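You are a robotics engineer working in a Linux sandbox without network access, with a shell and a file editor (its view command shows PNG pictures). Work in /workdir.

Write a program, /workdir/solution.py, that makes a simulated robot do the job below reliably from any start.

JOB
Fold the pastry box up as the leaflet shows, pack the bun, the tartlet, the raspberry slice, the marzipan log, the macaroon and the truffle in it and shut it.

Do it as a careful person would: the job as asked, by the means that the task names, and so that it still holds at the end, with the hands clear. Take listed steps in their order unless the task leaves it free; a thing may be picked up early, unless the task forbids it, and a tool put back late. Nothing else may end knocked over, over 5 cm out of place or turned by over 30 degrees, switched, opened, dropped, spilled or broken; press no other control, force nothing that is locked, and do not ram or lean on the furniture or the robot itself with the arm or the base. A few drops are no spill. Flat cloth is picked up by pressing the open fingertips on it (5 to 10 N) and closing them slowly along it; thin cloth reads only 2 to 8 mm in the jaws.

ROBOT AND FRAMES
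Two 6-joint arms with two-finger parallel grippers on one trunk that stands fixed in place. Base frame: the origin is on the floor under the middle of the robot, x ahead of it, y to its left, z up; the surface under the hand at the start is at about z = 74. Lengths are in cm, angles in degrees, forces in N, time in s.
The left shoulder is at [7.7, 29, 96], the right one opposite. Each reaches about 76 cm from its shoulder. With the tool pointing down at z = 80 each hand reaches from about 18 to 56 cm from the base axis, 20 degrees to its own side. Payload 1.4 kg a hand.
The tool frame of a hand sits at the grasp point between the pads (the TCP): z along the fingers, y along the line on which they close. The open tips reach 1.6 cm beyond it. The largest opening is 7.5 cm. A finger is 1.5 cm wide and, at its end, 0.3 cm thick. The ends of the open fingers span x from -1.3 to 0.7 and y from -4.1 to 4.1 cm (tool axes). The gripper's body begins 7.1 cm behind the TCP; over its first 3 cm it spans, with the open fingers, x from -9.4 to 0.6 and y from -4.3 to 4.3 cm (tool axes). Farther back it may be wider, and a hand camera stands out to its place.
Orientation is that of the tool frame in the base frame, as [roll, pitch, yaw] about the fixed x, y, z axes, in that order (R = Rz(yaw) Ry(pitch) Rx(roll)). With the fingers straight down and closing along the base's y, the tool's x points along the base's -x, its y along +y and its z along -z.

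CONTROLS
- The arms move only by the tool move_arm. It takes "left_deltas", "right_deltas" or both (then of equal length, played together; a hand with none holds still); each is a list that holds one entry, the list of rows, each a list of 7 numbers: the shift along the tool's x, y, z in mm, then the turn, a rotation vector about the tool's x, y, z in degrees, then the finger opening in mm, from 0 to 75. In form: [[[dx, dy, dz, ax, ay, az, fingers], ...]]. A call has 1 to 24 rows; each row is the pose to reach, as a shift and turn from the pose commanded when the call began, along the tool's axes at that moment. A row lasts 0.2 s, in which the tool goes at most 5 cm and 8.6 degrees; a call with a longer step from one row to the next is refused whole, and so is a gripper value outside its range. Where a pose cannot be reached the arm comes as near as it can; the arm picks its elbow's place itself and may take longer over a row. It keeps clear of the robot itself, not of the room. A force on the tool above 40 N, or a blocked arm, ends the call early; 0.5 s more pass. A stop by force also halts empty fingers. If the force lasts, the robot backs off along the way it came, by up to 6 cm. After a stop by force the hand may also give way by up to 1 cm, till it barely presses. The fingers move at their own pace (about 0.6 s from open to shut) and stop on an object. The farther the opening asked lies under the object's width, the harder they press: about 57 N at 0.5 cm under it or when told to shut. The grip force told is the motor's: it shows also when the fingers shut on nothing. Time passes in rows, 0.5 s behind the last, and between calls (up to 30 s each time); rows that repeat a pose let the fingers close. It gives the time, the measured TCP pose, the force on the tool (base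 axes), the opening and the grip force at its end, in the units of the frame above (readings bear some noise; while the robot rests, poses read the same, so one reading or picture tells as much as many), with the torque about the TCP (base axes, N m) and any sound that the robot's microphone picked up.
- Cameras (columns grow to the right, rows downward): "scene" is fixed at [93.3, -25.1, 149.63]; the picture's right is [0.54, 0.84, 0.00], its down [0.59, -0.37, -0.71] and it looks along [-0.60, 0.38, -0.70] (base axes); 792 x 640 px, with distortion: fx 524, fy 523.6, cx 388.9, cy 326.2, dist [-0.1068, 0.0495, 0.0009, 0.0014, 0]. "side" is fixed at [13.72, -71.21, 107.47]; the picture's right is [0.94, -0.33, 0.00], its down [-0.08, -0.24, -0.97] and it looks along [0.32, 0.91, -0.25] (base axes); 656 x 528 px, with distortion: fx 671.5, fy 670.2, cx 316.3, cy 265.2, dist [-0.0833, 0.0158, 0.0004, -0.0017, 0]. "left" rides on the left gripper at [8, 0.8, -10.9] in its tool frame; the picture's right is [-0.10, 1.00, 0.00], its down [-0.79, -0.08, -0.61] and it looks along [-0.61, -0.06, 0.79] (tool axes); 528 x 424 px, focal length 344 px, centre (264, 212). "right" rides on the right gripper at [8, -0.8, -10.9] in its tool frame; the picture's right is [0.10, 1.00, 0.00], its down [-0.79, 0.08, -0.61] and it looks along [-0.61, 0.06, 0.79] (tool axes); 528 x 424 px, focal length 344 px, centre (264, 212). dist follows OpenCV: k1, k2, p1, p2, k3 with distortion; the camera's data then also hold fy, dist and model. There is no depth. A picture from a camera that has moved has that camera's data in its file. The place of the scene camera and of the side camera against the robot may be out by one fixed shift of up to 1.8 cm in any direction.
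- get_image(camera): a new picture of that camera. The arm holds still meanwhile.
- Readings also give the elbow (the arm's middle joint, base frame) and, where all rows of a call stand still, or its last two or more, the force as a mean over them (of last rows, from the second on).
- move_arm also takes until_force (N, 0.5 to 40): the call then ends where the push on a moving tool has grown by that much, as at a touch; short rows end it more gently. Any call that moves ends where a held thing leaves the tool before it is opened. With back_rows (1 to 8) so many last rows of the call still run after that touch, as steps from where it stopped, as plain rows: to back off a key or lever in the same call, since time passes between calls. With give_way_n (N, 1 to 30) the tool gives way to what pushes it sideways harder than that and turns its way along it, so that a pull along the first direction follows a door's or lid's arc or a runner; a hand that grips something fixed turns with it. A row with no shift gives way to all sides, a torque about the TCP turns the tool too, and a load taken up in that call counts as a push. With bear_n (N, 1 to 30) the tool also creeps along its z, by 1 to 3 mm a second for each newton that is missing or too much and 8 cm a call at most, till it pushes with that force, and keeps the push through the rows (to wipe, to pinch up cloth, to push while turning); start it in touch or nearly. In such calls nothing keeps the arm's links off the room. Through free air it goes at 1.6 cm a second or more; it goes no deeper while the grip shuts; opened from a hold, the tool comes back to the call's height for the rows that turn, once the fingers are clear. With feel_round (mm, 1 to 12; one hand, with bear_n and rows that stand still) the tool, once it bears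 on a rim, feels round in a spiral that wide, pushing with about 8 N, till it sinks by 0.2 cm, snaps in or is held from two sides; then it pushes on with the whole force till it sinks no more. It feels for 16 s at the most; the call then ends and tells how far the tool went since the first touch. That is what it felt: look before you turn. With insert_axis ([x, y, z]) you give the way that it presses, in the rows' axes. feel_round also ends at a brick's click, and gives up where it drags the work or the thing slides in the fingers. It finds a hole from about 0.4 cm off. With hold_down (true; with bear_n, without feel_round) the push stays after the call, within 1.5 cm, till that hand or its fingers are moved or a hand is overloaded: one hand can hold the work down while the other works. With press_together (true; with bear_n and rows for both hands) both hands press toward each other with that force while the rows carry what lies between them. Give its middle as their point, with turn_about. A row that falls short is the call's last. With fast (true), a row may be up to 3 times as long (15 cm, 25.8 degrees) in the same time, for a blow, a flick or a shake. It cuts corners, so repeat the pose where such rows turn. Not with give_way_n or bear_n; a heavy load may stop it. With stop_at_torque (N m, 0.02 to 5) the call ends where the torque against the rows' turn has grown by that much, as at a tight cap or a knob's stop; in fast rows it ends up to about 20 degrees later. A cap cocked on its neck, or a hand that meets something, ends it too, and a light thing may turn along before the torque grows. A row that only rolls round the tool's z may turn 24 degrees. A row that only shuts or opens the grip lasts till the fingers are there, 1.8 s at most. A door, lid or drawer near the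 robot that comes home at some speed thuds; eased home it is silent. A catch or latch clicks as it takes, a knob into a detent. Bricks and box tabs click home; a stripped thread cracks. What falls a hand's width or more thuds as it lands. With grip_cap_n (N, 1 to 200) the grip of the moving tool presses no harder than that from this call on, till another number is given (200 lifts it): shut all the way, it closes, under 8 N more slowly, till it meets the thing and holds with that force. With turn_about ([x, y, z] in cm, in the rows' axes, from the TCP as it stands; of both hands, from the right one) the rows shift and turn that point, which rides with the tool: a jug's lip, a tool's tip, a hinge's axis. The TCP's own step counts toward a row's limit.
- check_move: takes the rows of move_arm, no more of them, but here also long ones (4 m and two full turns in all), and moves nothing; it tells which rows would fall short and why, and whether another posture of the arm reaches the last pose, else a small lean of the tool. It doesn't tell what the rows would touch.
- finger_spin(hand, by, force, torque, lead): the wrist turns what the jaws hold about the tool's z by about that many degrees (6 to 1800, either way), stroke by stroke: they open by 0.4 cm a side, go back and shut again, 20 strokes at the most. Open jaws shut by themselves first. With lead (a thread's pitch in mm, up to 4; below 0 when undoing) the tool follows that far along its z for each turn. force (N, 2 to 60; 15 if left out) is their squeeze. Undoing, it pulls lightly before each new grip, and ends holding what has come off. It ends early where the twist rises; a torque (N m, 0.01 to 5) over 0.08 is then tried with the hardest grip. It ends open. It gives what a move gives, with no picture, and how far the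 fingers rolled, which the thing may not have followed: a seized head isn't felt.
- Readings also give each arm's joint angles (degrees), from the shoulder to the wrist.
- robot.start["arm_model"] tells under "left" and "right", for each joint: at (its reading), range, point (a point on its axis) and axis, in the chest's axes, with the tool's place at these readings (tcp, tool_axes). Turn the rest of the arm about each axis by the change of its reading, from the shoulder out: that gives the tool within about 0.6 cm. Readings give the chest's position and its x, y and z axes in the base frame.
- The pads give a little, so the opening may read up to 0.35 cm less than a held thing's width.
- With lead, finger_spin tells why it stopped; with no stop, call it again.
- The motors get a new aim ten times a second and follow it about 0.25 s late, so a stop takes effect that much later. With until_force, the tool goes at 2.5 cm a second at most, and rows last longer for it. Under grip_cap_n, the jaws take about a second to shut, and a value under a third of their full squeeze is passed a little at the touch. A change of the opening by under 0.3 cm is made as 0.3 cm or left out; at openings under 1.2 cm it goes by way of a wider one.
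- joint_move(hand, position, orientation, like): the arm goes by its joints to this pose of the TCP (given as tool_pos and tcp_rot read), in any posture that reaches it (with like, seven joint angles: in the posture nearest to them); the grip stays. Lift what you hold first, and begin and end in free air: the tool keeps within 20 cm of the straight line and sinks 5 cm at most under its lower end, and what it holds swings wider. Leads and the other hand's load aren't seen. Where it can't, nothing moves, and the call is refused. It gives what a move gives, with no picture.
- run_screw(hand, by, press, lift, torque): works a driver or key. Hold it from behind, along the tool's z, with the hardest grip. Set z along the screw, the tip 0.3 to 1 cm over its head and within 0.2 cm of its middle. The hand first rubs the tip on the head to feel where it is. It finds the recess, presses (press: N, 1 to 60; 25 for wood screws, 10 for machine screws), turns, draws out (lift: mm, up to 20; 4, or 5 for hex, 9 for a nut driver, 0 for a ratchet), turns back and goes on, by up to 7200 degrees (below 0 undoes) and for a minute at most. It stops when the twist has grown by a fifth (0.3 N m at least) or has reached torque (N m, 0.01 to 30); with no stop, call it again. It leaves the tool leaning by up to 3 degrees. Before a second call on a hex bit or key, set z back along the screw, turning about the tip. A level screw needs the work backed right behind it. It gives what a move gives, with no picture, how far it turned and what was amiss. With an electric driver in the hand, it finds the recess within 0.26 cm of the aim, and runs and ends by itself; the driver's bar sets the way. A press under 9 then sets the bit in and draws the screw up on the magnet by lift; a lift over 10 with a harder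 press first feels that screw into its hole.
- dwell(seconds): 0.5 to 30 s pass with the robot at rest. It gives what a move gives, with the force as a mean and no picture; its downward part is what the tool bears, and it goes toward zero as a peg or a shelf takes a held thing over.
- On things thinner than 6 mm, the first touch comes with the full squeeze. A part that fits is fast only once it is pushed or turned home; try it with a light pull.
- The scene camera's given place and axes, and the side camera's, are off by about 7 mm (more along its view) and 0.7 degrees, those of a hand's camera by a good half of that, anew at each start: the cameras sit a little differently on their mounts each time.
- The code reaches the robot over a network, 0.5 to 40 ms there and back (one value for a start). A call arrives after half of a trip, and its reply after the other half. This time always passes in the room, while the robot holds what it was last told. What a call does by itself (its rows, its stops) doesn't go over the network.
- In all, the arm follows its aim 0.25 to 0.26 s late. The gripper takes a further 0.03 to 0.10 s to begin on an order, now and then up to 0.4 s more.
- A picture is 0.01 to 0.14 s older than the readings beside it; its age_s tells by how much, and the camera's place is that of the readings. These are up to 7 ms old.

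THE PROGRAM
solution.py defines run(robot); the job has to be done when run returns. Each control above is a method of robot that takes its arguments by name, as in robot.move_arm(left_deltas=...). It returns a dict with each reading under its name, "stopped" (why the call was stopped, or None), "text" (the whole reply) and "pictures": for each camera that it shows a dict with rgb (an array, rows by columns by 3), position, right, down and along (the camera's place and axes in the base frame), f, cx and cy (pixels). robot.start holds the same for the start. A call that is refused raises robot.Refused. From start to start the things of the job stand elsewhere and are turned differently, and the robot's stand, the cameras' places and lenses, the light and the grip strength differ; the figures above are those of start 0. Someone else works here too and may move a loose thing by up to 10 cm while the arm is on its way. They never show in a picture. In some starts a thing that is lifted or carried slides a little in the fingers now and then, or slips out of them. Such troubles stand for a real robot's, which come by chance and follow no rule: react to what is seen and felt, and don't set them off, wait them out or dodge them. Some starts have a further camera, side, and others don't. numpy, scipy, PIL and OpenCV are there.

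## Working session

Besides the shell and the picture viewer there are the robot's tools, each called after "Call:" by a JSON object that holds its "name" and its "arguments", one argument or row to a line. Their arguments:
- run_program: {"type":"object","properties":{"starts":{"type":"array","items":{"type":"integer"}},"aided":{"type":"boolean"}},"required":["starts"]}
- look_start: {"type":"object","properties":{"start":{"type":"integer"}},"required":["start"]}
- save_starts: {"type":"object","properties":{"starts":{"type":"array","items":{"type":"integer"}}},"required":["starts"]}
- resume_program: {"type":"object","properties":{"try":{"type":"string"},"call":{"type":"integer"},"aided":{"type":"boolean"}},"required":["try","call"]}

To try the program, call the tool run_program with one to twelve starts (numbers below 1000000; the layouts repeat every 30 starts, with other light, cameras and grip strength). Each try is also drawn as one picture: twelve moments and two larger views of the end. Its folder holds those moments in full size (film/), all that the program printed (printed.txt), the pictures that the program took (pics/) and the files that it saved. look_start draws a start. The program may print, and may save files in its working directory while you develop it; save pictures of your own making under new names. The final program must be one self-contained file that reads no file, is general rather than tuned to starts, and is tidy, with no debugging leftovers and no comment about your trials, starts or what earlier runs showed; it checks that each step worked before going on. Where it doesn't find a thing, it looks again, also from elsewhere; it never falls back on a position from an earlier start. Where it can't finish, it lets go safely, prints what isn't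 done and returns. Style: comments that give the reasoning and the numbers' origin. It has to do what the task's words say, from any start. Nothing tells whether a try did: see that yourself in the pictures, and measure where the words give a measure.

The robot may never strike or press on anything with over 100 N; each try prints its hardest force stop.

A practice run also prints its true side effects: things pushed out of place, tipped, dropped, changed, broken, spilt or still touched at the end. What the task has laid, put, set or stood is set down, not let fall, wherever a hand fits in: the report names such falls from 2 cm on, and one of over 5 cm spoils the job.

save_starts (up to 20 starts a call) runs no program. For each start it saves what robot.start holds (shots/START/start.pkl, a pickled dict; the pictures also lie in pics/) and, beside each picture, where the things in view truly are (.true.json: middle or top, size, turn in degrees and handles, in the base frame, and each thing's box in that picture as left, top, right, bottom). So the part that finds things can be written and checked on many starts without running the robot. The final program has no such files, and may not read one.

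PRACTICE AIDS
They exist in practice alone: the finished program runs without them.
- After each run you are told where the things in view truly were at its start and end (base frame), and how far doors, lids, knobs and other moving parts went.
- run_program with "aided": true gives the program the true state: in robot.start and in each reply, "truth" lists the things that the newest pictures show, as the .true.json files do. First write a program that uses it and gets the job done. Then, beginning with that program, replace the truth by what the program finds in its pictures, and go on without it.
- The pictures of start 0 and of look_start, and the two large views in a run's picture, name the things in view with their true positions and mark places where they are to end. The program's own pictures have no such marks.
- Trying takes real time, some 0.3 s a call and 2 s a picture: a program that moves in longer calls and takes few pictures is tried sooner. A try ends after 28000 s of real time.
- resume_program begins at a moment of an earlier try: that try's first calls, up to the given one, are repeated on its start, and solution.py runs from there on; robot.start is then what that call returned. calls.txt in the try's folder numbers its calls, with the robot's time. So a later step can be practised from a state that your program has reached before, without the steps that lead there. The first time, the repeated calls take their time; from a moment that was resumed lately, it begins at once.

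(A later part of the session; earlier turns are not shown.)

```bash
cd /workdir && cat src/55_fold.py
```

```text
# ----------------------------------------------------------------------------------------- folding

# All poses from here on are in the box's frame.  A crease that is held for some seconds keeps about
# 0.62 of its angle beyond the first 6 degrees, so each fold goes far past its aim.
FREE_GRIP = 200                  # the cap that lifts the cap
FLIPS = (1, -1)                  # the two ways round in which a hand can close across a line
SKEWS = (0, 12, 22, 30)          # leaning about the closing line adds to the reach


def rest_after(angle):
    return 0.62 * (angle - 6)


def sink(press):
    """How far below the surface the tips read under a press: the pads and the links give."""
    return 0.2 + 0.022 * press


class Hinge(namedtuple("Hinge", "point out flip skew", defaults=(0,))):
    """Poses about a crease.  The flat flap lies along `out` from `point`; the hand closes across the
    crease, with its outer finger on the flap's side."""

    def step(self, u, z, roll, opening, anchor=0.0, press=0.0, share=None):
        """The hand rolled so that its outer finger rises.  The point that lies u outward of the crease
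        and z above it is the inner tip (anchor -1), the outer one (1) or between; `share` says the same
        of where the hand presses down."""
        out = np.array(self.out, float)
        R = turn(np.cross(out, UP), roll) @ pointing_down(self.flip * out)
        half = self.flip * R[:, 1] * opening / 2
        tip = self.point + u * out + z * UP - anchor * half - 0.65 * sin(self.skew) * R[:, 2]
        at = tip + (anchor if share is None else share) * half * (1 + 0.4 / max(opening, 2))
        return Step(tip, R @ turn(Y, -self.skew), opening, -press * UP, at)

    def gripping(self, angle, opening, depth=1.3, press=0.0):
        """The hand lined up with the flap at this angle, its tips `depth` from the crease."""
        return self.step(depth * cos(angle), depth * sin(angle), angle - 90, opening, press=press)._replace(at=np.array(self.point))


def hovering(step):
    return step._replace(tip=np.r_[step.tip[:2], max(step.tip[2], 7.5 + abs(step.R[2, 1]) * step.opening / 2)], force=None)


# Flaps that lie on the table: where the hand works on the crease, the way out, and the flap's length.
FLAPS = {
    "left side": ((-9.15, 0, 0), (-1, 0, 0), 4.8), "right side": ((9.15, 0, 0), (1, 0, 0), 4.8),
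    "left lid wing": ((-8.67, 22, 0), (-1, 0, 0), 3.96), "right lid wing": ((8.67, 22, 0), (1, 0, 0), 3.96),
    "lid flap": ((0, 28.3, 0), (0, 1, 0), 3.97), "wall top": ((0, -12.96, 0), (0, -1, 0), 5.37),
}


def hinges(name):
    """At the wall top the fingers' plates have to pass between the ears, so they are set in the middle."""
    point, out, _ = FLAPS[name]
    return [Hinge(tuple(point + (2.7 * flip * X if name == "wall top" else 0 * X)), out, flip) for flip in FLIPS]


def pinch_step(hinge, inside, roll, opening, press=22, share=-1.0, inward=5):
    """The inner tip presses on the card, `inside` the crease.  Its friction and the arm's inward push
    bear the squeeze."""
    step = hinge.step(-inside, HALF_CARD - sink(press) + 0.3 * sin(max(roll, 0)), roll, opening, -1, press, share)
    return step._replace(force=step.force - inward * np.array(hinge.out))


def pinch_poses(hinge, length):
    landing = pinch_step(hinge, 6.8 - length, 0, 7.5)
    return [hovering(landing), landing, pinch_step(hinge, 1.5, 26, length + 1.5)]


def pinch_up(job, hinge, length, angle, top=28, slack=0.7):
    """Lifts a flap off the table.  The inner tip holds the blank down inside the crease, the outer one
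    squeezes on the flap's edge, and the hand rolls about the inner one.  The squeeze is too light to
    buckle the card."""
    arm, level = job.left, -2.3                           # the inner tip stands on card, the outer on the table
    reach, shut = length * cos(angle), length - slack
    inside = min(6.8 - reach, 2.4)
    wide, snug = inside + reach + 0.7, inside + reach + 0.1
    job.approach(arm, hinge.step(-inside, max(1.2, length * sin(angle) + 0.6), level, wide, -1))
    # The fingers close under a light press only: under the full one they judder and jam.
    job.act(arm, [hinge.step(-inside, 0, level, wide, -1), pinch_step(hinge, inside, -3, wide, 7, -0.3, 0)], 0.2)
    job.act(arm, [pinch_step(hinge, inside, -3, snug, 7, -0.3, 0)] * 2 + [pinch_step(hinge, inside, -3, snug, share=-0.7, inward=0)], 0.25)
    job.act(arm, [pinch_step(hinge, inside, -3, snug, share=-0.7)._replace(opening=shut)] * 4, 0.3, grip_cap_n=11)
    for roll in np.linspace(0, top, 4)[1:]:
        inside = max(arm.opening - length + 0.1, 0)
        steps = [pinch_step(hinge, inside, roll, arm.opening, press, inward=press - 17) for press in range(22, 15, -1)]
        steps = [step for step in steps if job.fits(arm, step, 2) and arm.strain(job.box.step(step)) < 0.9]
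        if not steps:
            break
        job.act(arm, [steps[0]._replace(opening=shut)], 0.15, grip_cap_n=11)
        job.wait(5 if roll == top else 1.5)
    # The press goes first: opening under it would wedge the inner tip into the table.
    job.act(arm, [hinge.step(-inside, 0.1, roll, arm.opening, -1)._replace(opening=shut)], 0.4)
    job.act(arm, [hinge.step(-inside, 0.8, roll, min(arm.opening + 1.5, 7.5), -1), hinge.step(-inside, 2.5, 10, 7.5, -1), hinge.step(-inside, 7, 0, 7.5, -1)],
            grip_cap_n=FREE_GRIP)


def overfold_poses(hinge, length, top):
    return [hinge.step(length + 1.5, 2, -12, 5, 1), hinge.gripping(78, 0), hinge.gripping(top, 0, press=6), hinge.gripping(90, 4, 8)]


def overfold(job, hinge, length, angle, top, least=1.2):
    """Takes a raised flap by its faces, the tips `least` from the crease, and folds it to `top`.
    Pressing down at the crease keeps the rest of the box from tipping up."""
    arm = job.left
    lean = next((a for a in np.arange(np.clip(70 - angle, 0, 25), 0, -2) if job.fits(arm, hinge.step(length + 1, 3, -a, 5, 1))), 0)
    # The outer tip goes as far under the flap as it can without touching the table, where it would jam.
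    u, z = length * cos(angle), length * sin(angle)
    overlap = min(z / cos(lean) - 0.25, length - least)
    u, z = u - overlap * sin(lean), z - overlap * cos(lean) - 0.2
    opening = min(overlap * np.tan(np.radians(abs(90 - lean - angle))) + 2.6, 7)
    outside = lambda gap, back: hinge.step(u + gap + back * sin(lean), z + back * cos(lean), -lean, opening, 1)
    job.approach(arm, outside(0.9, overlap + 1))
    job.act(arm, [outside(0.9, 0.3), outside(0, 0)], 0.3)
    # The shutting fingers draw the flap into line with them, and the blank slides to suit.
    job.box.place[:2] += (job.box.R @ hinge.out)[:2] * (u - z * np.tan(np.radians(lean)) - opening / 2 / cos(lean))
    depth = length - overlap
    job.act(arm, [hinge.gripping(90 - lean, 0, (z + opening / 2 * sin(lean)) / cos(lean))] * 2 + [hinge.gripping(90 - lean, 0, depth)] * 3)
    if arm.opening < 0.08:                                # card reads 0.2
        raise Trouble("the fingers missed a flap")
    hold = 8
    if overlap < 2:
        top, hold = min(top, 105), 3                      # too little in hand for the full fold
    top = next((a for a in range(top, 70, -1) if job.fits(arm, hinge.gripping(a, 0, depth), 1)), 70)
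    job.act(arm, [hinge.gripping(a, 0, depth, press=6) for a in np.linspace(90 - lean, top, 6)], 0.5)
    job.wait(hold)
    loose = max(rest_after(top) + 10, 90 - lean)
    job.act(arm, [hinge.gripping(a, 0, depth, press=3) for a in np.linspace(top, loose, 4)]
            + [hinge.gripping(loose, 4, depth)] * 2 + [hinge.gripping(loose, 4, length + 1.5), hinge.gripping(90, 4, 8)])


def flatten_step(hinge, length, angle, z, press=0.0, wider=0.0):
    """The hand astride a flap, the inner tip standing a flap's length inside the crease and the outer
    pad on the flap's back."""
    inside, roll = length + 0.1, np.clip(angle - 80, 3, 28)
    if angle > 90 + roll:
        opening = (HALF_CARD * (1 + cos(angle)) + inside * sin(angle)) / sin(angle - roll)
    else:
        opening = inside * cos(roll) + length * cos(angle - roll) + HALF_CARD
    return hinge.step(-inside - press * roll / 860, z, roll, min(opening + wider, 7.5), -1, press)


def flatten_poses(hinge, length):
    return [flatten_step(hinge, length, 75, 7, 0, 1.2), flatten_step(hinge, length, 160, 0, 16)]


def flatten(job, hinge, length, angle, top=160):
    """Squeezes a standing flap down further than a hand that holds it could lean.  It gets within about
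    8 degrees of `top`."""
    at, low = lambda *a: flatten_step(hinge, length, *a), HALF_CARD - sink(16) + 0.1
    job.approach(job.left, at(angle, 6, 0, 1.2))
    job.act(job.left, [at(angle, 1, 0, 1.2), at(angle, 0.2, 0, 1.2), at(angle, low, 16, 1.2), at(angle, low, 16, 0.6)], 0.3)
    job.act(job.left, [at(a, low, 16) for a in np.repeat(np.linspace(angle, top, 12), 2)], 0.3)
    job.wait(8)
    job.act(job.left, [at(top, 0.2)] * 2 + [at(a, 0.5) for a in np.linspace(top, 90, 5)] + [at(90, 1, 0, 1), at(90, 7, 0, 1)], 0.5)


def holding(flip, skew, y, roll, press):
    """Shut fingertips that press the box on the table, or hover 2 cm over that spot.  The fingers'
    plates are set in the middle of the box, where they pass between the ears."""
    return Hinge((flip * (2.7 - 0.115 * skew), y, 0), (0, -1, 0), flip, skew).step(0, HALF_CARD - sink(press) if press else 2, roll, 0, 0, press)


def hold_need(arm, *spot):
    return Need(arm, {(flip, skew, *spot): [hovering(holding(flip, skew, *spot, 0)), holding(flip, skew, *spot, 17)]
                      for skew in SKEWS for flip in FLIPS})


def hold_down(job, arm, way):
    job.approach(arm, holding(*way, 0))
    press = next((press for press in range(17, 8, -1) if arm.strain(job.box.step(holding(*way, press))) < 0.8), 8)
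    job.act(arm, [holding(*way, 4), holding(*way, press)], 0.25)


def let_go(job, arm, way):
    job.act(arm, [holding(*way, 0), hovering(holding(*way, 0))], 0.4)


# The ears: the corner that each turns about, and how far it is folded.  The front ones are to lean
# on the front wall, and the back ones must not overhang the back wall's crease.
EARS = {"right back ear": (1, 1, 153), "left back ear": (-1, 1, 153), "left front ear": (-1, -1, 130), "right front ear": (1, -1, 130)}


def ear_step(name, flip, angle, opening, z=2.6):
    """The grip is far enough out for the fingers' plates to pass over the side wall."""
    sx, sy, _ = EARS[name]
    along = turn(UP, angle * sx * sy) @ (sy * Y)
    return Step(np.array([9.15 * sx, 7.82 * sy, z]) + along * (3.4 if flip > 0 else 4.8), pointing_down(flip * np.cross(UP, along)), opening)


def ear_need(arm, name):
    return Need(arm, {flip: [ear_step(name, flip, 0, 3, 7.5)] + [ear_step(name, flip, a, 0) for a in np.linspace(0, EARS[name][2] - 6, 6)]
                      for flip in FLIPS})


def fold_ear(job, name, flip):
    arm, angle, at = job.left, job.box.angles[name], lambda *a: ear_step(name, flip, *a)
    job.approach(arm, at(angle, 3.4, 6.5))
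    job.act(arm, [at(angle, 3.4)] + [at(angle, 0)] * 4, 0.5)
    if arm.opening < 0.08:
        raise Trouble(f"the fingers missed the {name}")
    top = next((a for a in range(EARS[name][2], 90, -2) if job.fits(arm, at(a, 0), 1)), 90)
    job.act(arm, [at(a, 0) for a in np.linspace(angle, top, 22)])
    job.wait(8)
    rest = job.box.angles[name] = rest_after(top)
    job.act(arm, [at(a, 0) for a in np.linspace(top, rest, 8)] + [at(rest, 2.5)] * 3 + [at(rest, 2.5, 8)])


# ---------------------------------------------------------------------------------- the front wall

# The wall top and the inner wall, creased beforehand, stand up from the front wall like a hook.  The
# left hand holds the base down.  The right one raises the wall against the ears with its outer
# finger, and closes the other over the hook to push it down inside, till its tabs click into the base.

def forward(angle):
    """The direction of a front panel that is folded this far from flat."""
    return np.array([0, -cos(angle), sin(angle)])


def hook_step(way, front, angle, opening, depth=2.6, force=0.0):
    step = Hinge(-8.15 * Y + 4.81 * forward(front), (0, -1, 0), *way).gripping(angle, opening, depth)
    return step._replace(force=force * forward(front + 90), at=step.tip)


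def scoop_step(way, y, z, lean, opening, inward=0.0, down=0.0):
    """The outer tip at (y, z)."""
    return Hinge((0, 0, 0), (0, -1, 0), *way).step(-y, z, -lean, opening, 1, 0, 0)._replace(force=inward * Y - down * UP)


def under_flap(crease, length, lean, opening, angle, push=0.0):
    """The outer tip 1.3 cm past a front panel's edge, whichever of the two touches first."""
    _, y, z = crease * Y + length * forward(angle) + HALF_CARD * forward(angle - 90) - 1.3 * forward(max(angle, 90 - lean))
    return y, max(z, 0.3), lean, opening, push * sin(angle), -push * cos(angle)


def under_hook(*args):
    return under_flap(-12.96, 5.37, 48, 2, *args)


def under_wall(*args):
    return under_flap(-8.15, 4.81, 40, 7.5, *args)


def scoop_need(arm):
    poses = lambda way: [scoop_step(way, -21, 6, 48, 2), scoop_step(way, -20.5, 0.2, 48, 2), scoop_step(way, *under_hook(98))]
    return Need(arm, {(flip, skew): poses((flip, skew)) for skew in SKEWS for flip in FLIPS})


def scoop_hook(job, way):
    """Slips a fingertip under the inner wall and pushes it up.  A push on its end bends the crease that
    is farther from there; a grip on its faces would bend the nearer one, which has to stay straight."""
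    arm, y, at = job.right, -12.96 - 5.37 * cos(job.hook()), lambda *a: scoop_step(way, *a)
    job.approach(arm, at(y - 2.5, 2.5, 48, 2))
    # The tip feels for the table and then keeps just off it: pushed along it, it would jam.
    job.act(arm, [at(y - 1.2, 0.3, 48, 2), at(y - 1.2, -0.15, 48, 2, 0, 3)], 0.15)
    z = (arm.pose()[0] - job.box.step(at(y, 0, 48, 2)).tip)[2].clip(-0.4, 0.2)
    job.act(arm, [at(y - 1.1, z + 0.4, 48, 2), at(y + 0.9, z + 0.4, 48, 2, 2)], 0.15)
    job.act(arm, [at(*under_hook(a, 4)) for a in np.linspace(max(job.hook(), 20), 98, 9)], 0.12)
    job.wait(5)
    job.act(arm, [at(*under_hook(a)) for a in (80, 60, 45)] + [at(-19, 4, 48, 2), at(-19.5, 7, 48, 2)], 0.4)


def on_wall(front, push):
    """The outer tip low on the wall, so that the inner one can come down far enough later."""
    _, y, z = -8.15 * Y + 2.2 * forward(front) + HALF_CARD * forward(front - 90)
    return y, z, np.interp(front, (50, 90), (46, 58)), 7.5, push * sin(front), -push * cos(front) / 2


def tucking(top, inner, inward, down):
    """The outer tip on the upright wall and the inner one 3.9 cm along the inner wall."""
    _, y, z = 0.68 * forward(90 + top) + 3.9 * forward(90 + top + inner) + HALF_CARD * forward(top + inner) + [0, 0.15, 4.81]
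    rise = max(z - 2.2, 0)
    return -8.3, z - rise, np.degrees(np.arctan2(rise, y)), np.hypot(rise, y), inward, down


def front_need(arm):
    def poses(way):
        return [hook_step(way, 0, 62, 4, 7), hook_step(way, 0, 62, 0), hook_step(way, 58, 90, 0), scoop_step(way, -14.5, 0.8, 40, 7.5),
                scoop_step(way, *on_wall(90, 0)), scoop_step(way, -8.3, 1, 0, 2.4), scoop_step(way, -9, 7, 0, 4)]
    return Need(arm, {(flip, skew): poses((flip, skew)) for skew in SKEWS for flip in FLIPS})


def lift_front(job, way, top=58):
    """Draws the front wall up by its hook, till it rests high enough for a fingertip to go under it."""
    arm, front, hook = job.right, job.box.angles["front wall"], job.hook()
    at = lambda *a, **k: hook_step(way, *a, **k)
    angle = min(front + hook, 90)
    job.approach(arm, at(front, angle, 4, 7))
    job.act(arm, [at(front, angle, 4)] + [at(front, angle, 0)] * 4)
    if arm.opening < 0.08:
        raise Trouble("the fingers missed the inner wall")
    job.act(arm, [at(a, min(a + hook, 90), 0, force=4) for a in np.linspace(front, top, 6)], 0.3)
    job.wait(5)
    rest = rest_after(top)
    job.act(arm, [at(rest, 90, 0)] + [at(rest, 90, 4)] * 2 + [at(rest, 85, 4, 7)])


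def raise_front(job, way):
    """Pushes the front wall upright once.  It springs back to about 52 degrees."""
    arm, front, at = job.right, job.box.angles["front wall"], lambda *a: scoop_step(way, *a)
    y, z = under_wall(front, 0)[:2]
    job.approach(arm, at(y - 3, z + 4, 40, 7.5))
    job.act(arm, [at(y - 2.2, z + 1, 40, 7.5), at(y - 1.7, z - 0.2, 40, 7.5)], 0.4)
    job.act(arm, [at(y, z - 0.1, 40, 7.5)], 0.2)
    job.act(arm, [at(*under_wall(a, 5)) for a in np.linspace(front, 90, 5)[1:]], 0.12)
    job.wait(4)
    job.act(arm, [at(*under_wall(a, 0)) for a in (80, 65, 50)] + [at(-13.5, 3.5, 40, 7.5), at(-14, 6, 40, 7.5)], 0.4)


def tuck_front(job, way):
    """Pushes the wall upright and the inner wall down inside it.  The hand ends astride both."""
    arm, front, hook, at = job.right, job.box.angles["front wall"], job.hook(), lambda *a: scoop_step(way, *a)
    y, z = on_wall(front, 0)[:2]
    job.approach(arm, at(y - 4, z + 3, 46, 7.5))
    job.act(arm, [at(y - 2, z, 46, 7.5)], 0.4)
    job.act(arm, [at(*on_wall(a, 8)) for a in np.linspace(front, 90, 3)], 0.2)
    # The hook drags the ears inward as it comes over them; easing off once lets them spring back.  It
    # pushes back with 1 N for every 5.5 degrees that it is bent from where it rests.
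    stages = [(50, 0, 8), (90, 0, 8), (90, 15, 8), (75, 0, 8), (90, 0, 8), (90, 20, 8), (90, 40, 6), (90, 55, 4), (90, 67, 3)]
    path = [on_wall(90, 8)] + [tucking(top, inner, inward, np.clip((top + inner - max(hook, 58)) / 5.5, 0, 11))
                               for top, inner, inward in stages if hook < 80 or top + inner > hook - 5]
    for a, b in zip(path, path[1:]):
        job.act(arm, [at(*stage) for stage in np.linspace(a, b, 6)[1:]], 0.3)


def lock_front(job, way):
    arm, at = job.right, lambda *a: scoop_step(way, *a)
    squeezing = lambda z, down: at(-8.3, z, 0, 1, 0, down)._replace(opening=0)
    astride = [at(-9.3, 7, 0, 6), at(-9.3, 1.8, 0, 6)]
    if job.hook() < 145:
        tuck_front(job, way)
    else:
        job.approach(arm, astride[0])
        job.act(arm, astride, 0.3)
    job.heard = ""
    for again in (True, False):
        # The full squeeze brings the tabs over their slots, and a light one, sliding down, draws them in.
        job.act(arm, [at(-8.3, 1.8, 0, 2.3)] * 2 + [squeezing(1.8, 0)] * 6)
        if not 0.7 < arm.opening < 1.1:                   # the two walls with an ear between them read 0.85
            break
        job.act(arm, [squeezing(1.8, 0)] * 3, grip_cap_n=8)
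        job.act(arm, [squeezing(1.2, 6)] + [squeezing(0.7, 12)] * 6 + [squeezing(1, 3)], 0.15, grip_cap_n=8)
        job.act(arm, [at(-9, 1.9, 0, 2.4)] * 3 + [at(-9, 7, 0, 2.4), at(-7.6, 7, 36, 0)], 0.4, grip_cap_n=FREE_GRIP)
        # The backs of the fingers press the rim's inner edge down, which takes the tabs home.
        job.act(arm, [at(-6.8, 5.5, 36, 0)] + [at(-6.8, 4.5, 36, 0, 0, 5)] * 8 + [at(-7.6, 7, 36, 0)], 0.2)
        if "click" in job.heard or not again:
            return
        job.act(arm, astride, 0.3)
    job.act(arm, [at(-9.5, 1.9, 0, 6)] * 3 + [at(-9.5, 6.5, 10, 6)], 0.4)


# ----------------------------------------------------------------------- the back wall and the lid

def backward(angle):
    return np.array([0, cos(angle), sin(angle)])


def flap_step(flip, back, opening, depth=2.0):
    """A grip on the lid's flap, with the back wall and the lid raised as one by `back`."""
    return Hinge(8.15 * Y + 20.15 * backward(back), (0, 1, 0), flip).gripping(min(82 + back, 138), opening, depth)


def push_step(skew, angle, along, slope, gap=0.0):
    """Shut fingertips, pointing down at `slope`, `along` cm up the outside of the lid, which stands at
    `angle` to the table.  The back wall takes 0.82 of that angle until it is upright.  While the lid is
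    flatter than the fingers' backs (20 degrees), its end rests on them."""
    off = HALF_CARD + 0.3 + gap + (15.35 - along) * np.tan(np.radians(max(slope + 20 - angle, 0)))
    z = unit(skew * X - backward(slope))
    x = unit(-X + z * z[0])
    return Step(8.15 * Y + 4.8 * backward(min(0.82 * angle, 90)) + along * backward(angle) + off * backward(angle - 90),
                np.column_stack([x, np.cross(z, x), z]), 0)


def behind_lid(skew, angle):
    """The first poses of a push: over the lid's end, under it, and by its outside."""
    _, y, z = 8.15 * Y + 4.8 * backward(0.82 * angle) + 15.35 * backward(angle)
    near = push_step(skew, angle, 13, 40, 0.5)
    return [push_step(skew, angle, 13, 70)._replace(tip=np.array([0, y + 3.7, z + 7])),
            near._replace(tip=np.array([0, y + 2, max(near.tip[2], 4)])), near]


def raising_step(skew, angle):
    return push_step(skew, angle, np.interp(angle, (65, 90), (13, 12)), np.interp(angle, (40, 115), (40, 60)))


def shutting_step(skew, angle):
    return push_step(skew, angle, np.interp(angle, (55, 100), (12, 9)), np.interp(angle, (55, 160), (42, 60)))


def tucker_step(way, y, z):
    return Hinge((0, 0, 0), (0, -1, 0), *way).step(-y, z, -45, 0)


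def lid_needs(job):
    """What the left hand needs to lift the lid by its flap and to push it, and the right one to hold the
    base and to guide the flap in."""
    pushes = lambda skew: behind_lid(skew, 18) + [raising_step(skew, 115)] + [shutting_step(skew, a) for a in (100, 160, 192)]
    return [Need(job.left, {flip: [flap_step(flip, 0, 4, 6)] + [flap_step(flip, back, 0) for back in (0, 30, 60)] for flip in FLIPS}),
            Need(job.left, {skew: pushes(skew) for skew in (0.5, 0.4, 0.6, 0.3, 0.7)}),
            hold_need(job.right, -2.5, -22),
            Need(job.right, {(flip, skew): [tucker_step((flip, skew), *p) for p in ((-10, 4), (-6.4, 6.9))] for skew in SKEWS for flip in FLIPS})]


def lift_lid(job, flip):
    """Lifts the lid by its flap, till it rests high enough for the fingers to go under it."""
    arm, back, at = job.left, job.box.angles["back wall"], lambda *a: flap_step(flip, *a)
    job.approach(arm, at(back, 4, 6))
    job.act(arm, [at(back, 4)] + [at(back, 0)] * 4)
    if arm.opening < 0.08:
        raise Trouble("the fingers missed the lid's flap")
    top = next((a for a in range(65, 40, -1) if job.fits(arm, at(a, 0), 1)), 40)
    job.act(arm, [at(a, 0) for a in np.linspace(back, top, 12)], 0.5)
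    job.wait(5)
    job.act(arm, [at(a, 0) for a in np.linspace(top, 37, 6)] + [at(37, 4)] * 2 + [at(37, 4, 7)])
    job.box.angles["back wall"] = 20


def get_behind_lid(job, skew):
    over, *under = behind_lid(skew, job.lid())
    job.approach(job.left, over)
    job.act(job.left, under, 0.5)


def leave_lid(job, skew, angle):
    over, under, _ = behind_lid(skew, angle)
    job.act(job.left, [under._replace(tip=under.tip + Y), over._replace(tip=over.tip + Y)], 0.5)


def raise_back(job, skew):
    start = job.lid()
    get_behind_lid(job, skew)
    job.box.angles.update({"back wall": 43, "lid": 8})
    job.act(job.left, [raising_step(skew, a) for a in np.linspace(start, 115, 14)], 0.3)
    job.wait(6)
    job.act(job.left, [raising_step(skew, a) for a in np.linspace(115, 45, 8)], 0.5)
    leave_lid(job, skew, 45)


def on_flap(angle):
    """Where the fingertips meet the lid's flap, 3 cm from its crease, when it is folded this far and the
    lid stands 20 degrees open."""
    _, y, z = 8.05 * Y + 4.8 * UP + 15.35 * backward(160) + 3 * backward(160 + angle) + 0.4 * backward(70 + angle)
    return y, z


def shut_lid(job, skew, way):
    """The left hand pushes the lid over, which trails it by 5 degrees.  The right one stops the box from
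    sliding, and then holds the flap in while its edge comes down past the front wall."""
    left, right = job.left, job.right
    pushing, tucker = lambda *angles: [shutting_step(skew, a) for a in angles], lambda *point: tucker_step(way, *point)
    job.approach(right, tucker(-10.5, 4.5))
    job.act(right, [tucker(-8.6, 3.8)], 0.15)
    start = job.lid()
    get_behind_lid(job, skew)
    job.box.angles.update({"back wall": 52, "lid": 52})   # where it springs back to if it isn't held
    job.act(left, pushing(*np.linspace(start, 156, 18)), 0.25)
    job.act(left, pushing(160, 164), 0.15)
    job.act(right, [tucker(-11.5, 5), tucker(-11.5, 9.5)], 0.3)
    job.act(right, [tucker(*on_flap(a)) for a in range(35, 126, 15)], 0.15)
    job.act(left, pushing(*np.linspace(164, 175, 8)), 0.3,
            along=[job.box.step(tucker(*point)) for point in np.linspace(on_flap(125), (-6.3, 5.7), 8)])
    # A flap that stands on the wall holds the hand 1.2 cm up; pushing on would bend it out.
    if (left.pose()[0] - job.box.step(*pushing(175)).tip)[2] > 0.95:
        job.act(left, pushing(168, 156), 0.15)
        job.act(right, [tucker(-14, 6)])
        job.act(left, pushing(*np.linspace(156, 100, 10)), 0.3)
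        return job.act(left, [push_step(skew, 100, 9, 50, 4), push_step(skew, 100, 21, 50, 4)], 0.4)
    job.act(left, pushing(179), 0.15)
    job.act(right, [tucker(-9.5, 6.5)], 0.15)
    job.act(left, pushing(185, 192), 0.15)
    job.wait(8)
    job.act(left, pushing(185, 178), 0.15)
    job.act(right, [tucker(-14, 9)])
    job.act(left, [push_step(skew, 178, 9, 60, 5)], 0.15)
```

```bash
cd /workdir && cat src/00_head.py src/10_arm.py src/20_model.py
```

```text
"""Fold the pastry box, pack six pastries in it and shut it.

Units are cm, degrees, N and N m.  A hand's pose is that of the point midway between the ends of its
fingertips, in the base frame, as corrected by the calibration that the program makes at its start.
"""
import re
from collections import namedtuple
from contextlib import suppress
from functools import partial

import cv2
import numpy as np
from scipy.ndimage import distance_transform_edt
from scipy.sparse import coo_matrix
from scipy.sparse.csgraph import dijkstra
from scipy.spatial.transform import Rotation

TABLE = 74.0                      # the task's figure; the calibration takes up what it is out by
X, Y, UP = np.eye(3)
DOWN = np.diag([-1.0, 1.0, -1.0])  # the tool's axes with the fingers straight down


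class Trouble(Exception):
    """A step went wrong in a way that another attempt may mend."""


class GiveUp(Exception):
    """The job can't be finished."""


def unit(v):
    v = np.asarray(v, float)
    return v / np.linalg.norm(v)


def turn(axis, degrees):
    return cv2.Rodrigues(np.radians(degrees) * np.asarray(axis, float))[0]


def turn_vector(R):
    return Rotation.from_matrix(R).as_rotvec(degrees=True)


def yaw_turns(degrees):
    """Turns about the vertical, for an array of angles."""
    c, s = np.cos(np.radians(degrees)), np.sin(np.radians(degrees))
    o = np.zeros_like(c)
    return np.stack([c, -s, o, s, c, o, o, o, o + 1], -1).reshape(np.shape(c) + (3, 3))


def sin(degrees):
    return np.sin(np.radians(degrees))


def cos(degrees):
    return np.cos(np.radians(degrees))


def wrap(degrees):
    return (degrees + 180) % 360 - 180


def grid(*axes):
    """All combinations of the given values, one to a row."""
    return np.stack(np.meshgrid(*axes, indexing="ij"), -1).reshape(-1, len(axes))


def pointing_down(closing):
    """The tool's axes with the fingers straight down, closing along the given level direction."""
    y = unit(closing)
    return np.column_stack([np.cross(y, -UP), y, -UP])


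# ---------------------------------------------------------------------------------------- the arms

# Link sizes are those of the robot's arm model.  The arm is a turret, three parallel pitch joints
# and a two-joint wrist; the fingertips lie 4.4 cm off the last joint's axis.
UPPER_ARM, FOREARM, WRIST_DROP = 26.4, np.array([24.5, 0, 6.0]), 7.4
WRIST_TO_TIP = np.array([4.4, 0, 18.23])
TCP_TO_TIP = np.array([0, 0, 1.6])
STRETCH = 51.3                                         # shoulder to pitch joint, just short of straight
RANGE = np.array([[-140, -88, -88, -178, -88, -118], [140, 118, 85, -4, 88, 118.0]])
PLATFORM = 15, 93                                      # its front edge (x) and its top (z)
STIFFNESS = np.array([80, 80, 80, 10, 10, 10.0])       # N m/rad: joint lag against the force read

# The left hand's camera in the tool frame (from the tips); the right one is its mirror image.
CAMERA_PLACE = np.array([8.01, 0.79, -12.54])
CAMERA_AXES = np.array([[-.0975, .9952, 0], [-.7869, -.077, -.6122], [-.6093, -.0598, .7907]]).T

# What the calibration seeks, and how large each part is apt to be: six joint offsets, a shift of
# the arm's foot, and a shift and a turn of the camera on its mount.
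CALIBRATION_SPREAD = np.array([.5, .7, .7, 3, 2, 4, 1.5, 1.5, .8, .4, .4, .4, .4, .4, .4])

# A pose to reach with an opening in cm, and the force (acting at a point) and moment that the hand
# is to exert there.
Step = namedtuple("Step", "tip R opening force at moment", defaults=(None, None, None))


def chain(foot, q):
    """Tip pose, joint axes and points on them, for the joint angles q."""
    R = turn(UP, q[0])
    p = foot + R @ (2 * X)
    axes, points = [UP], [foot]
    for angle, link in zip(q[1:4], (UPPER_ARM * UP, FOREARM, -WRIST_DROP * UP)):
        axes.append(R[:, 1])
        points.append(p)
        R = R @ turn(Y, angle)
        p = p + R @ link
    axes.append(R[:, 0])
    R = R @ turn(X, q[4])
    axes.append(R[:, 2])
    R = R @ turn(UP, q[5]) @ DOWN
    return p + R @ WRIST_TO_TIP, R, np.array(axes), np.array(points + [p, p])


def solve_chain(foot, tip, R):
    """Joint angles for tip poses (arrays of them, too) and the stretch that they ask of the arm."""
    w = tip - R @ WRIST_TO_TIP - foot
    turret = np.degrees(np.arctan2(w[..., 1], w[..., 0]))
    M = yaw_turns(-turret) @ R @ DOWN
    pitch = np.degrees(np.arctan2(M[..., 0, 2], M[..., 2, 2]))
    sway = np.degrees(np.arcsin(np.clip(-M[..., 1, 2], -1, 1)))
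    spin = np.degrees(np.arctan2(M[..., 1, 0], M[..., 1, 1]))
    out = np.hypot(w[..., 0], w[..., 1]) - 2 + WRIST_DROP * sin(pitch)
    up = w[..., 2] + WRIST_DROP * cos(pitch)
    stretch, fore = np.hypot(out, up), np.linalg.norm(FOREARM)
    bend = np.arccos(np.clip((stretch ** 2 - UPPER_ARM ** 2 - fore ** 2) / (2 * UPPER_ARM * fore), -1, 1))
    shoulder = np.degrees(np.arctan2(out, up) - np.arctan2(fore * np.sin(bend), UPPER_ARM + fore * np.cos(bend)))
    elbow = np.degrees(bend - np.arctan2(FOREARM[0], FOREARM[2]))
    return np.stack([turret, shoulder, elbow, pitch - shoulder - elbow, sway, spin], -1), stretch


class Arm:
    """One arm: its readings, its calibration and the pose that it was last told."""

    def __init__(self, side, start):
        self.side = side
        sign = 1 if side == "left" else -1
        self.foot = np.array([6, 30 * sign, 95.99])
        self.camera_place = CAMERA_PLACE * [1, sign, 1]
        self.camera_axes = CAMERA_AXES * np.outer([1, sign, 1], [sign, 1, 1])
        self.calibration = np.zeros(15)
        self.read(start)
        self.aim, self.sure = self.read_pose, True        # the last command, and whether it is known exactly
        self.aim_opening = min(self.opening, 7.5)

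    def read(self, reply):
        get = lambda name: reply[f"{self.side}_{name}"]
        R = Rotation.from_euler("xyz", get("tcp_rot"), degrees=True).as_matrix()
        self.read_pose = np.array(get("tool_pos")), R
        self.joints = solve_chain(self.foot, self.read_pose[0] + R @ TCP_TO_TIP, R)[0]
        self.opening, self.grip, self.force = get("opening"), get("grasp_force"), np.array(get("force"))
        self.posture = get("joint angles")

    def pose(self, joints=None, calibration=None):
        c = self.calibration if calibration is None else calibration
        return chain(self.foot + c[6:9], (self.joints if joints is None else joints) + c[:6])[:2]

    def camera(self, joints=None, calibration=None):
        c = self.calibration if calibration is None else calibration
        tip, R = self.pose(joints, c)
        return tip + R @ (self.camera_place + c[9:12]), R @ turn(c[12:], 1) @ self.camera_axes

    def parts(self):
        """Corners of convex bodies that cover the arm: two fingers (wedges), the hand, the links."""
        tip, R, _, joints = chain(self.foot + self.calibration[6:9], self.joints + self.calibration[:6])
        finger = np.array([(.7, 0, 0), (-.6, 0, 0), (.7, .3, 0), (-.6, .3, 0), (.7, 0, -8.6), (.7, 2.8, -8.6),
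                           (.7, 2.8, -6.9), (-9.4, 0, -6.9), (-9.4, 2.8, -6.9)]) + self.opening / 2 * Y
        hand = [finger, finger * [1, -1, 1], grid((-9.4, 1), (-5, 5), (-18, -8.6)), grid((0, 10), (-3, 3), (-16, -10))]
        link = grid(*[(-3.5, 3.5)] * 3)
        return [tip + part @ R.T for part in hand] + [np.r_[a + link, b + link] for a, b in zip(joints[1:4], joints[2:5])]

    def joints_for(self, tip, R):
        q, stretch = solve_chain(self.foot + self.calibration[6:9], tip, R)
        return q - self.calibration[:6], stretch

    def margin(self, tip, R):
        """How far poses lie within the arm's range, in degrees (1 cm of stretch or of room counts as 4)."""
        q, stretch = self.joints_for(tip, R)
        low, high = self.limits()
        return np.minimum(4 * np.minimum(STRETCH - stretch, self.room(tip, R, q)), np.minimum(q - low, high - q).min(-1))

    def room(self, tip, R, q):
        """The room that the controller has left between the hand and the platform under the shoulders.
        The balls are those that match the answers of check_move."""
        wrist, pitch = tip - R @ WRIST_TO_TIP, q[..., 1:4].sum(-1)
        joint = wrist + WRIST_DROP * np.stack([sin(pitch) * cos(q[..., 0]), sin(pitch) * sin(q[..., 0]), cos(pitch)], -1)
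        balls = [(wrist, 7), (joint, 7), (tip + R @ self.camera_place, 5)] + [(tip + R @ [-4.4, y, -10], 6) for y in (4, -4)]
        return np.min([np.minimum(np.hypot(np.maximum(p[..., 0] - PLATFORM[0], 0), np.maximum(p[..., 2] - PLATFORM[1], 0)),
                                  np.linalg.norm((p - self.foot)[..., :2], axis=-1) - 5) - radius for p, radius in balls], 0)

    def limits(self):
        """The stops hold for the true angles, and the controller minds them in the read ones."""
        return RANGE[0] - np.minimum(self.calibration[:6], 0), RANGE[1] - np.maximum(self.calibration[:6], 0)

    def strain(self, step):
        """How far a step's force puts the command from the hand.  At about 1 the arm counts as blocked."""
        (p, R), (p0, R0) = self.command(step), self.command(step._replace(force=None))
        return max(np.linalg.norm(p - p0) / 15, np.linalg.norm(turn_vector(R @ R0.T)) / 28)

    def nearest_joints(self, tip, R, shifts=(0,)):
        """Joint angles within range for a pose, if need be leaning otherwise or shifted outward.  High up, a hand
        that leans inward has to come more upright, and so has one that leans outward near the platform."""
        if self.margin(tip, R) < 1:
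            out, changes = unit((tip - self.foot) * [1, 1, 0]), grid(shifts, range(-30, 46, 2))
            tips, turns = tip + changes[:, :1] * out, Rotation.from_rotvec(changes[:, 1:] * np.cross(out, UP), degrees=True).as_matrix() @ R
            best = (np.minimum(self.margin(tips, turns), 2) - abs(changes) @ [0.15, 0.05]).argmax()
            tip, R = tips[best], turns[best]
        low, high = self.limits()
        return np.clip(self.joints_for(tip, R)[0], low + 1, high - 1)

    def command(self, step):
        """The TCP pose to ask for.  The joints are springs, so a force is had by aiming each joint
        beyond its place by the torque that the force needs there."""
        q = self.joints_for(step.tip, step.R)[0] if step.force is not None and step.force.any() else self.nearest_joints(step.tip, step.R)
        if step.force is not None:
            _, _, axes, points = chain(self.foot + self.calibration[6:9], q + self.calibration[:6])
            at = step.tip if step.at is None else step.at
            torque = np.cross(axes, at - points) @ step.force / 100
            if step.moment is not None:
                torque = torque + axes @ step.moment
            q = q + np.degrees(torque / STIFFNESS)
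        return self.tcp_pose(q)

    def tcp_pose(self, q):
        tip, R = chain(self.foot, np.clip(q, RANGE[0] + 0.5, RANGE[1] - 0.5))[:2]
        return tip - R @ TCP_TO_TIP, R

    def rows(self, commands, pace):
        """Commands (place, axes, opening) cut into rows; a pace of 1 is just under the limit of 5 cm and
        8.6 degrees a row.  Bringing the rows within the joints' range may make them longer again."""
        def cut(commands, pace):
            p0, R0 = self.aim
            for p, R, opening in commands:
                change = turn_vector(R0.T @ R)
                count = int(max(np.linalg.norm(p - p0) / 4.7, np.linalg.norm(change) / 8.2) / pace) + 1
                yield from ((p0 + (p - p0) * share, R0 @ turn(change, share), opening) for share in np.arange(1, count + 1) / count)
                p0, R0 = p, R

        in_range = lambda p, R: self.tcp_pose(solve_chain(self.foot, p + R @ TCP_TO_TIP, R)[0])
        return list(cut([(*in_range(p, R), opening) for p, R, opening in cut(commands, pace)], 1.03))

    def deltas(self, rows):
        p0, R0 = self.aim
        return [[*map(float, 10 * R0.T @ (p - p0)), *map(float, turn_vector(R0.T @ R)), float(np.clip(10 * opening, 0, 75))]
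                for p, R, opening in rows]


class Body:
    """Both arms, and the calls that move them."""

    def __init__(self, robot):
        self.robot = robot
        self.left, self.right = Arm("left", robot.start), Arm("right", robot.start)
        self.heard = ""

    def take(self, reply):
        self.left.read(reply)
        self.right.read(reply)
        self.heard += reply["text"]
        return reply

    def stopped(self, moving, before):
        """A stop sets both arms' commands to where the hands were at that moment."""
        for arm in (self.left, self.right):
            arm.aim, arm.sure = arm.read_pose if arm is moving else before[arm], False

    def move(self, arm, steps, pace=0.7, carrying=False, along=(), **options):
        """Runs one arm through the steps, and the other one through a few `along` with it.  A stop or a
        pose out of reach is Trouble.  The robot also stops when card merely slides between the fingers;
        that counts only while `carrying`."""
        other = self.right if arm is self.left else self.left
        plans = {a: a.rows([(*a.command(step), step.opening) for step in todo], pace) for a, todo in ((arm, steps), (other, along)) if todo}
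        kept = plans[other][-1][:2] if along else other.aim
        for _ in range(8):
            while plans[arm]:
                count, before = min(len(plans[arm]), 24), {a: a.read_pose for a in (arm, other)}
                parts = {a: (rows + rows[-1:] * count)[:count] for a, rows in plans.items()}
                try:
                    reply = self.take(self.robot.move_arm(**{a.side + "_deltas": [a.deltas(rows)] for a, rows in parts.items()}, **options))
                except self.robot.Refused as refusal:
                    raise Trouble(refusal)
                for a, rows in parts.items():
                    a.aim, a.aim_opening = rows[-1][:2], rows[-1][2]
                if reply["stopped"]:
                    break
                if "out of reach" in reply["text"]:
                    arm.aim, arm.sure = arm.read_pose, False
                    raise Trouble(f"the {arm.side} hand fell short of a pose")
                plans = {arm: plans[arm][24:]}
            else:
                return
            self.stopped(arm, before)
            slipped = re.search(r"in row (\d+).*left the tool", reply["stopped"])
            if carrying or not slipped:
                break
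            again = other.rows([(*kept, other.aim_opening)], 1)
            rest = plans[arm][int(slipped[1]) - 1:]
            plans = {arm: arm.rows(rest + rest[-1:] * (len(again) - len(rest)), 1), other: again}
        raise Trouble(reply["stopped"])

    def anchor(self, arm):
        """Moves are counted from the last command, which a stop leaves known to half a centimetre only.
        A joint move names its pose outright, and so makes it exact again.  Only in free air."""
        place, R = arm.aim
        try:
            reply = self.take(self.robot.joint_move(hand=arm.side, position=place.tolist(), like=arm.posture,
                                                    orientation=Rotation.from_matrix(R).as_euler("xyz", degrees=True).tolist()))
            arm.sure = not reply["stopped"]
        except self.robot.Refused:
            arm.aim = arm.read_pose

    def settle(self, arm, step):
        """Friction leaves the wrist joints up to 2 degrees short.  Aiming as far beyond brings them
        home, and the same friction then keeps them there."""
        goal = arm.joints_for(step.tip, step.R)[0]
        if np.linalg.norm(arm.pose()[0] - step.tip) > 0.25 or abs(goal - arm.joints).max() > 1:
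            beyond = Step(*arm.pose(goal + np.clip(goal - arm.joints, -3, 3)), step.opening)
            self.move(arm, [beyond] * 3 + [step])

    def wait(self, seconds):
        before = {arm: arm.read_pose for arm in (self.left, self.right)}
        reply = self.take(self.robot.dwell(seconds=seconds))
        if reply["stopped"]:
            self.stopped(None, before)
            raise Trouble(reply["stopped"])

    def travel(self, arm, goal, height, **options):
        """To a pose by way of a safe height over the table.  The wrist joints go straight to their
        new angles, so that the last one unwinds the way that it can."""
        over = lambda tip, R: arm.nearest_joints(np.r_[tip[:2], max(tip[2], TABLE + height)], R, range(0, 12, 2))
        q0, q1 = over(*arm.pose()), over(goal.tip, goal.R)
        count = int(max(np.abs(q1 - q0).max() / 5.5, np.linalg.norm(goal.tip - arm.pose()[0]) / 3.5)) + 1
        steps = [Step(*arm.pose(q0), arm.aim_opening)]
        if not arm.sure:
            self.move(arm, steps)
            self.anchor(arm)
        steps += [Step(*arm.pose(over(*arm.pose(q))), goal.opening) for q in np.linspace(q0, q1, count + 1)[1:]]
        self.move(arm, steps + [goal], pace=1, **options)


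# ----------------------------------------------------------------------------------------- the box

# The blank as measured in the hand cameras' pictures.  Its frame lies in the middle of the base,
# halfway through the 0.3 cm card, with y toward the lid.
HALF_CARD = 0.15
Panel = namedtuple("Panel", "parent crease outward outline")


def mirrored(points):
    return [(-x, y) for x, y in points[::-1]]


def symmetric(*points):
    return list(points) + mirrored(points)


PANELS = {
    "base": Panel(None, (0, 0), (0, 1), symmetric((9.15, -8.15), (9.15, 8.15))),
    "front wall": Panel("base", (0, -8.15), (0, -1), symmetric((9.27, -12.96), (9.27, -8.15))),
    "wall top": Panel("front wall", (0, -12.96), (0, -1), symmetric((8.85, -13.64), (8.85, -12.96))),
    "inner wall": Panel("wall top", (0, -13.64), (0, -1), symmetric((8.6, -18.33), (8.85, -13.64))),
    "back wall": Panel("base", (0, 8.15), (0, 1), symmetric((9.15, 8.15), (9.15, 12.95))),
    "lid": Panel("back wall", (0, 12.95), (0, 1), symmetric((8.67, 12.95), (8.67, 28.3))),
    "lid flap": Panel("lid", (0, 28.3), (0, 1), symmetric((8.15, 28.3), (7.07, 32.27))),
}
for _name, _sign, _flip in (("right", 1, list), ("left", -1, mirrored)):
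    PANELS[_name + " side"] = Panel("base", (9.15 * _sign, 0), (_sign, 0), _flip(
        [(9.15, -7.82), (13.95, -7.82), (13.95, 7.82), (9.15, 7.82)]))
    PANELS[_name + " front ear"] = Panel(_name + " side", (11.6 * _sign, -7.82), (0, -1), _flip(
        [(9.45, -7.82), (9.45, -13.82), (12.8, -13.82), (13.77, -11.8), (13.77, -7.82)]))
    PANELS[_name + " back ear"] = Panel(_name + " side", (11.6 * _sign, 7.82), (0, 1), _flip(
        [(13.77, 7.82), (13.77, 11.3), (12.8, 13.32), (9.45, 13.32), (9.45, 7.82)]))
    PANELS[_name + " lid wing"] = Panel("lid", (8.67 * _sign, 21.9), (_sign, 0), _flip(
        [(8.67, 13.6), (9.5, 13.75), (10.4, 14.5), (11.65, 15.95), (12.63, 17.9), (12.63, 25.95), (8.67, 27.65)]))
NAMES = list(PANELS)
CUT, CREASE, RIM, SLOT = range(4)      # the rim's two creases lie too close to be told apart while flat


def crease_of(name):
    """A point on a panel's crease, the direction into the panel and the axis that folds it up."""
    point, outward = (np.array([*v, 0.0]) for v in PANELS[name][1:3])
    return point, outward, np.cross(outward, UP)


def carried_by(names):
    """These panels and all that hang on them."""
    carried = set(names)
    for name in NAMES:
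        if PANELS[name].parent in carried:
            carried.add(name)
    return carried


def placements(angles):
    """Each panel's turn and shift from where it lies in the flat blank."""
    placed = {"base": (np.eye(3), np.zeros(3))}
    for name in NAMES[1:]:
        point, _, axis = crease_of(name)
        R, (parent_R, parent_t) = turn(axis, angles[name]), placed[PANELS[name].parent]
        placed[name] = parent_R @ R, parent_t + parent_R @ (point - R @ point)
    return tuple(np.array([placed[name][k] for name in NAMES]) for k in (0, 1))


def make_marks(spacing=0.6):
    """Points along all that shows as a line: cut edges, creases and the two slots."""
    def on_crease(name, q):
        point, outward, axis = (v[:2] for v in crease_of(name))
        along = np.array(PANELS[name].outline) @ axis
        return abs((q - point) @ outward) < 1e-6 and along.min() <= q @ axis <= along.max()

    lines = [(0, SLOT, (x - 1.6, -7.53), (x + 1.6, -7.53)) for x in (-5, 5)]
    for index, (name, panel) in enumerate(PANELS.items()):
        for a, b in zip(panel.outline, panel.outline[1:] + panel.outline[:1]):
            middle = np.add(a, b) / 2
            if panel.parent and on_crease(name, middle):
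                lines.append((index, RIM if name in ("wall top", "inner wall") else CREASE, a, b))
            elif not any(PANELS[other].parent == name and on_crease(other, middle) for other in NAMES):
                lines.append((index, CUT, a, b))
    rows = []
    for index, kind, a, b in lines:
        a, b = np.array([*a, 0.0]), np.array([*b, 0.0])
        count = int(np.linalg.norm(b - a) / spacing)
        rows += [[index, kind, *(a + (b - a) * (k + 0.5) / count), *unit(b - a)] for k in range(count)]
    rows = np.array(rows)
    return rows[:, 0].astype(int), rows[:, 1].astype(int), rows[:, 2:5], rows[:, 5:8]


def half_planes(outline):
    corners = np.array(outline)
    sides = np.roll(corners, -1, 0) - corners
    normals = np.c_[sides[:, 1], -sides[:, 0]] / np.linalg.norm(sides, axis=1)[:, None]
    return normals, (normals * corners).sum(1)


MARK_PANEL, MARK_KIND, MARK_POINT, MARK_ALONG = make_marks()
BOUNDS = [half_planes(panel.outline) for panel in PANELS.values()]


def ray_hits(eye, points, turns, shifts):
    """At what share of the way from the eye to each point each panel is met (inf where it isn't)."""
    shares = np.full((len(NAMES), len(points)), np.inf)
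    for index, (normals, limits) in enumerate(BOUNDS):
        start, ways = (eye - shifts[index]) @ turns[index], (points - eye) @ turns[index]
        share = -start[2] / np.where(abs(ways[:, 2]) < 1e-9, 1e-9, ways[:, 2])
        inside = ((start[:2] + share[:, None] * ways[:, :2]) @ normals.T - limits).max(1) < 0.05
        shares[index] = np.where(inside & (share > 0), share, np.inf)
    return shares


class Box:
    """Where the box is believed to be (x, y, yaw) and how far each crease is folded."""

    def __init__(self, place, angles=None):
        self.place = np.array(place, float)
        self.angles = dict(angles or dict.fromkeys(NAMES, 0.0))

    def copy(self):
        return Box(self.place, self.angles)

    @property
    def R(self):
        return turn(UP, self.place[2])

    @property
    def origin(self):
        return np.array([*self.place[:2], TABLE + HALF_CARD])

    def point(self, local):
        return self.origin + np.asarray(local, float) @ self.R.T

    def holds(self, points, half=(9.15, 8.15)):
        """Whether points lie over the base."""
        return (abs((points - self.origin) @ self.R)[..., :2] < half).all(-1)

    def step(self, step):
        """A step given in the box's frame, in the base frame."""
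        turned = lambda v: None if v is None else self.R @ v
        return Step(self.point(step.tip), self.R @ step.R, step.opening, turned(step.force),
                    None if step.at is None else self.point(step.at), turned(step.moment))

    def marks(self, points=MARK_POINT, panels=MARK_PANEL):
        """Points of the flat blank, where the folds have taken them (in the box's frame)."""
        turns, shifts = placements(self.angles)
        return np.einsum("nij,nj->ni", turns[panels], points) + shifts[panels]
```

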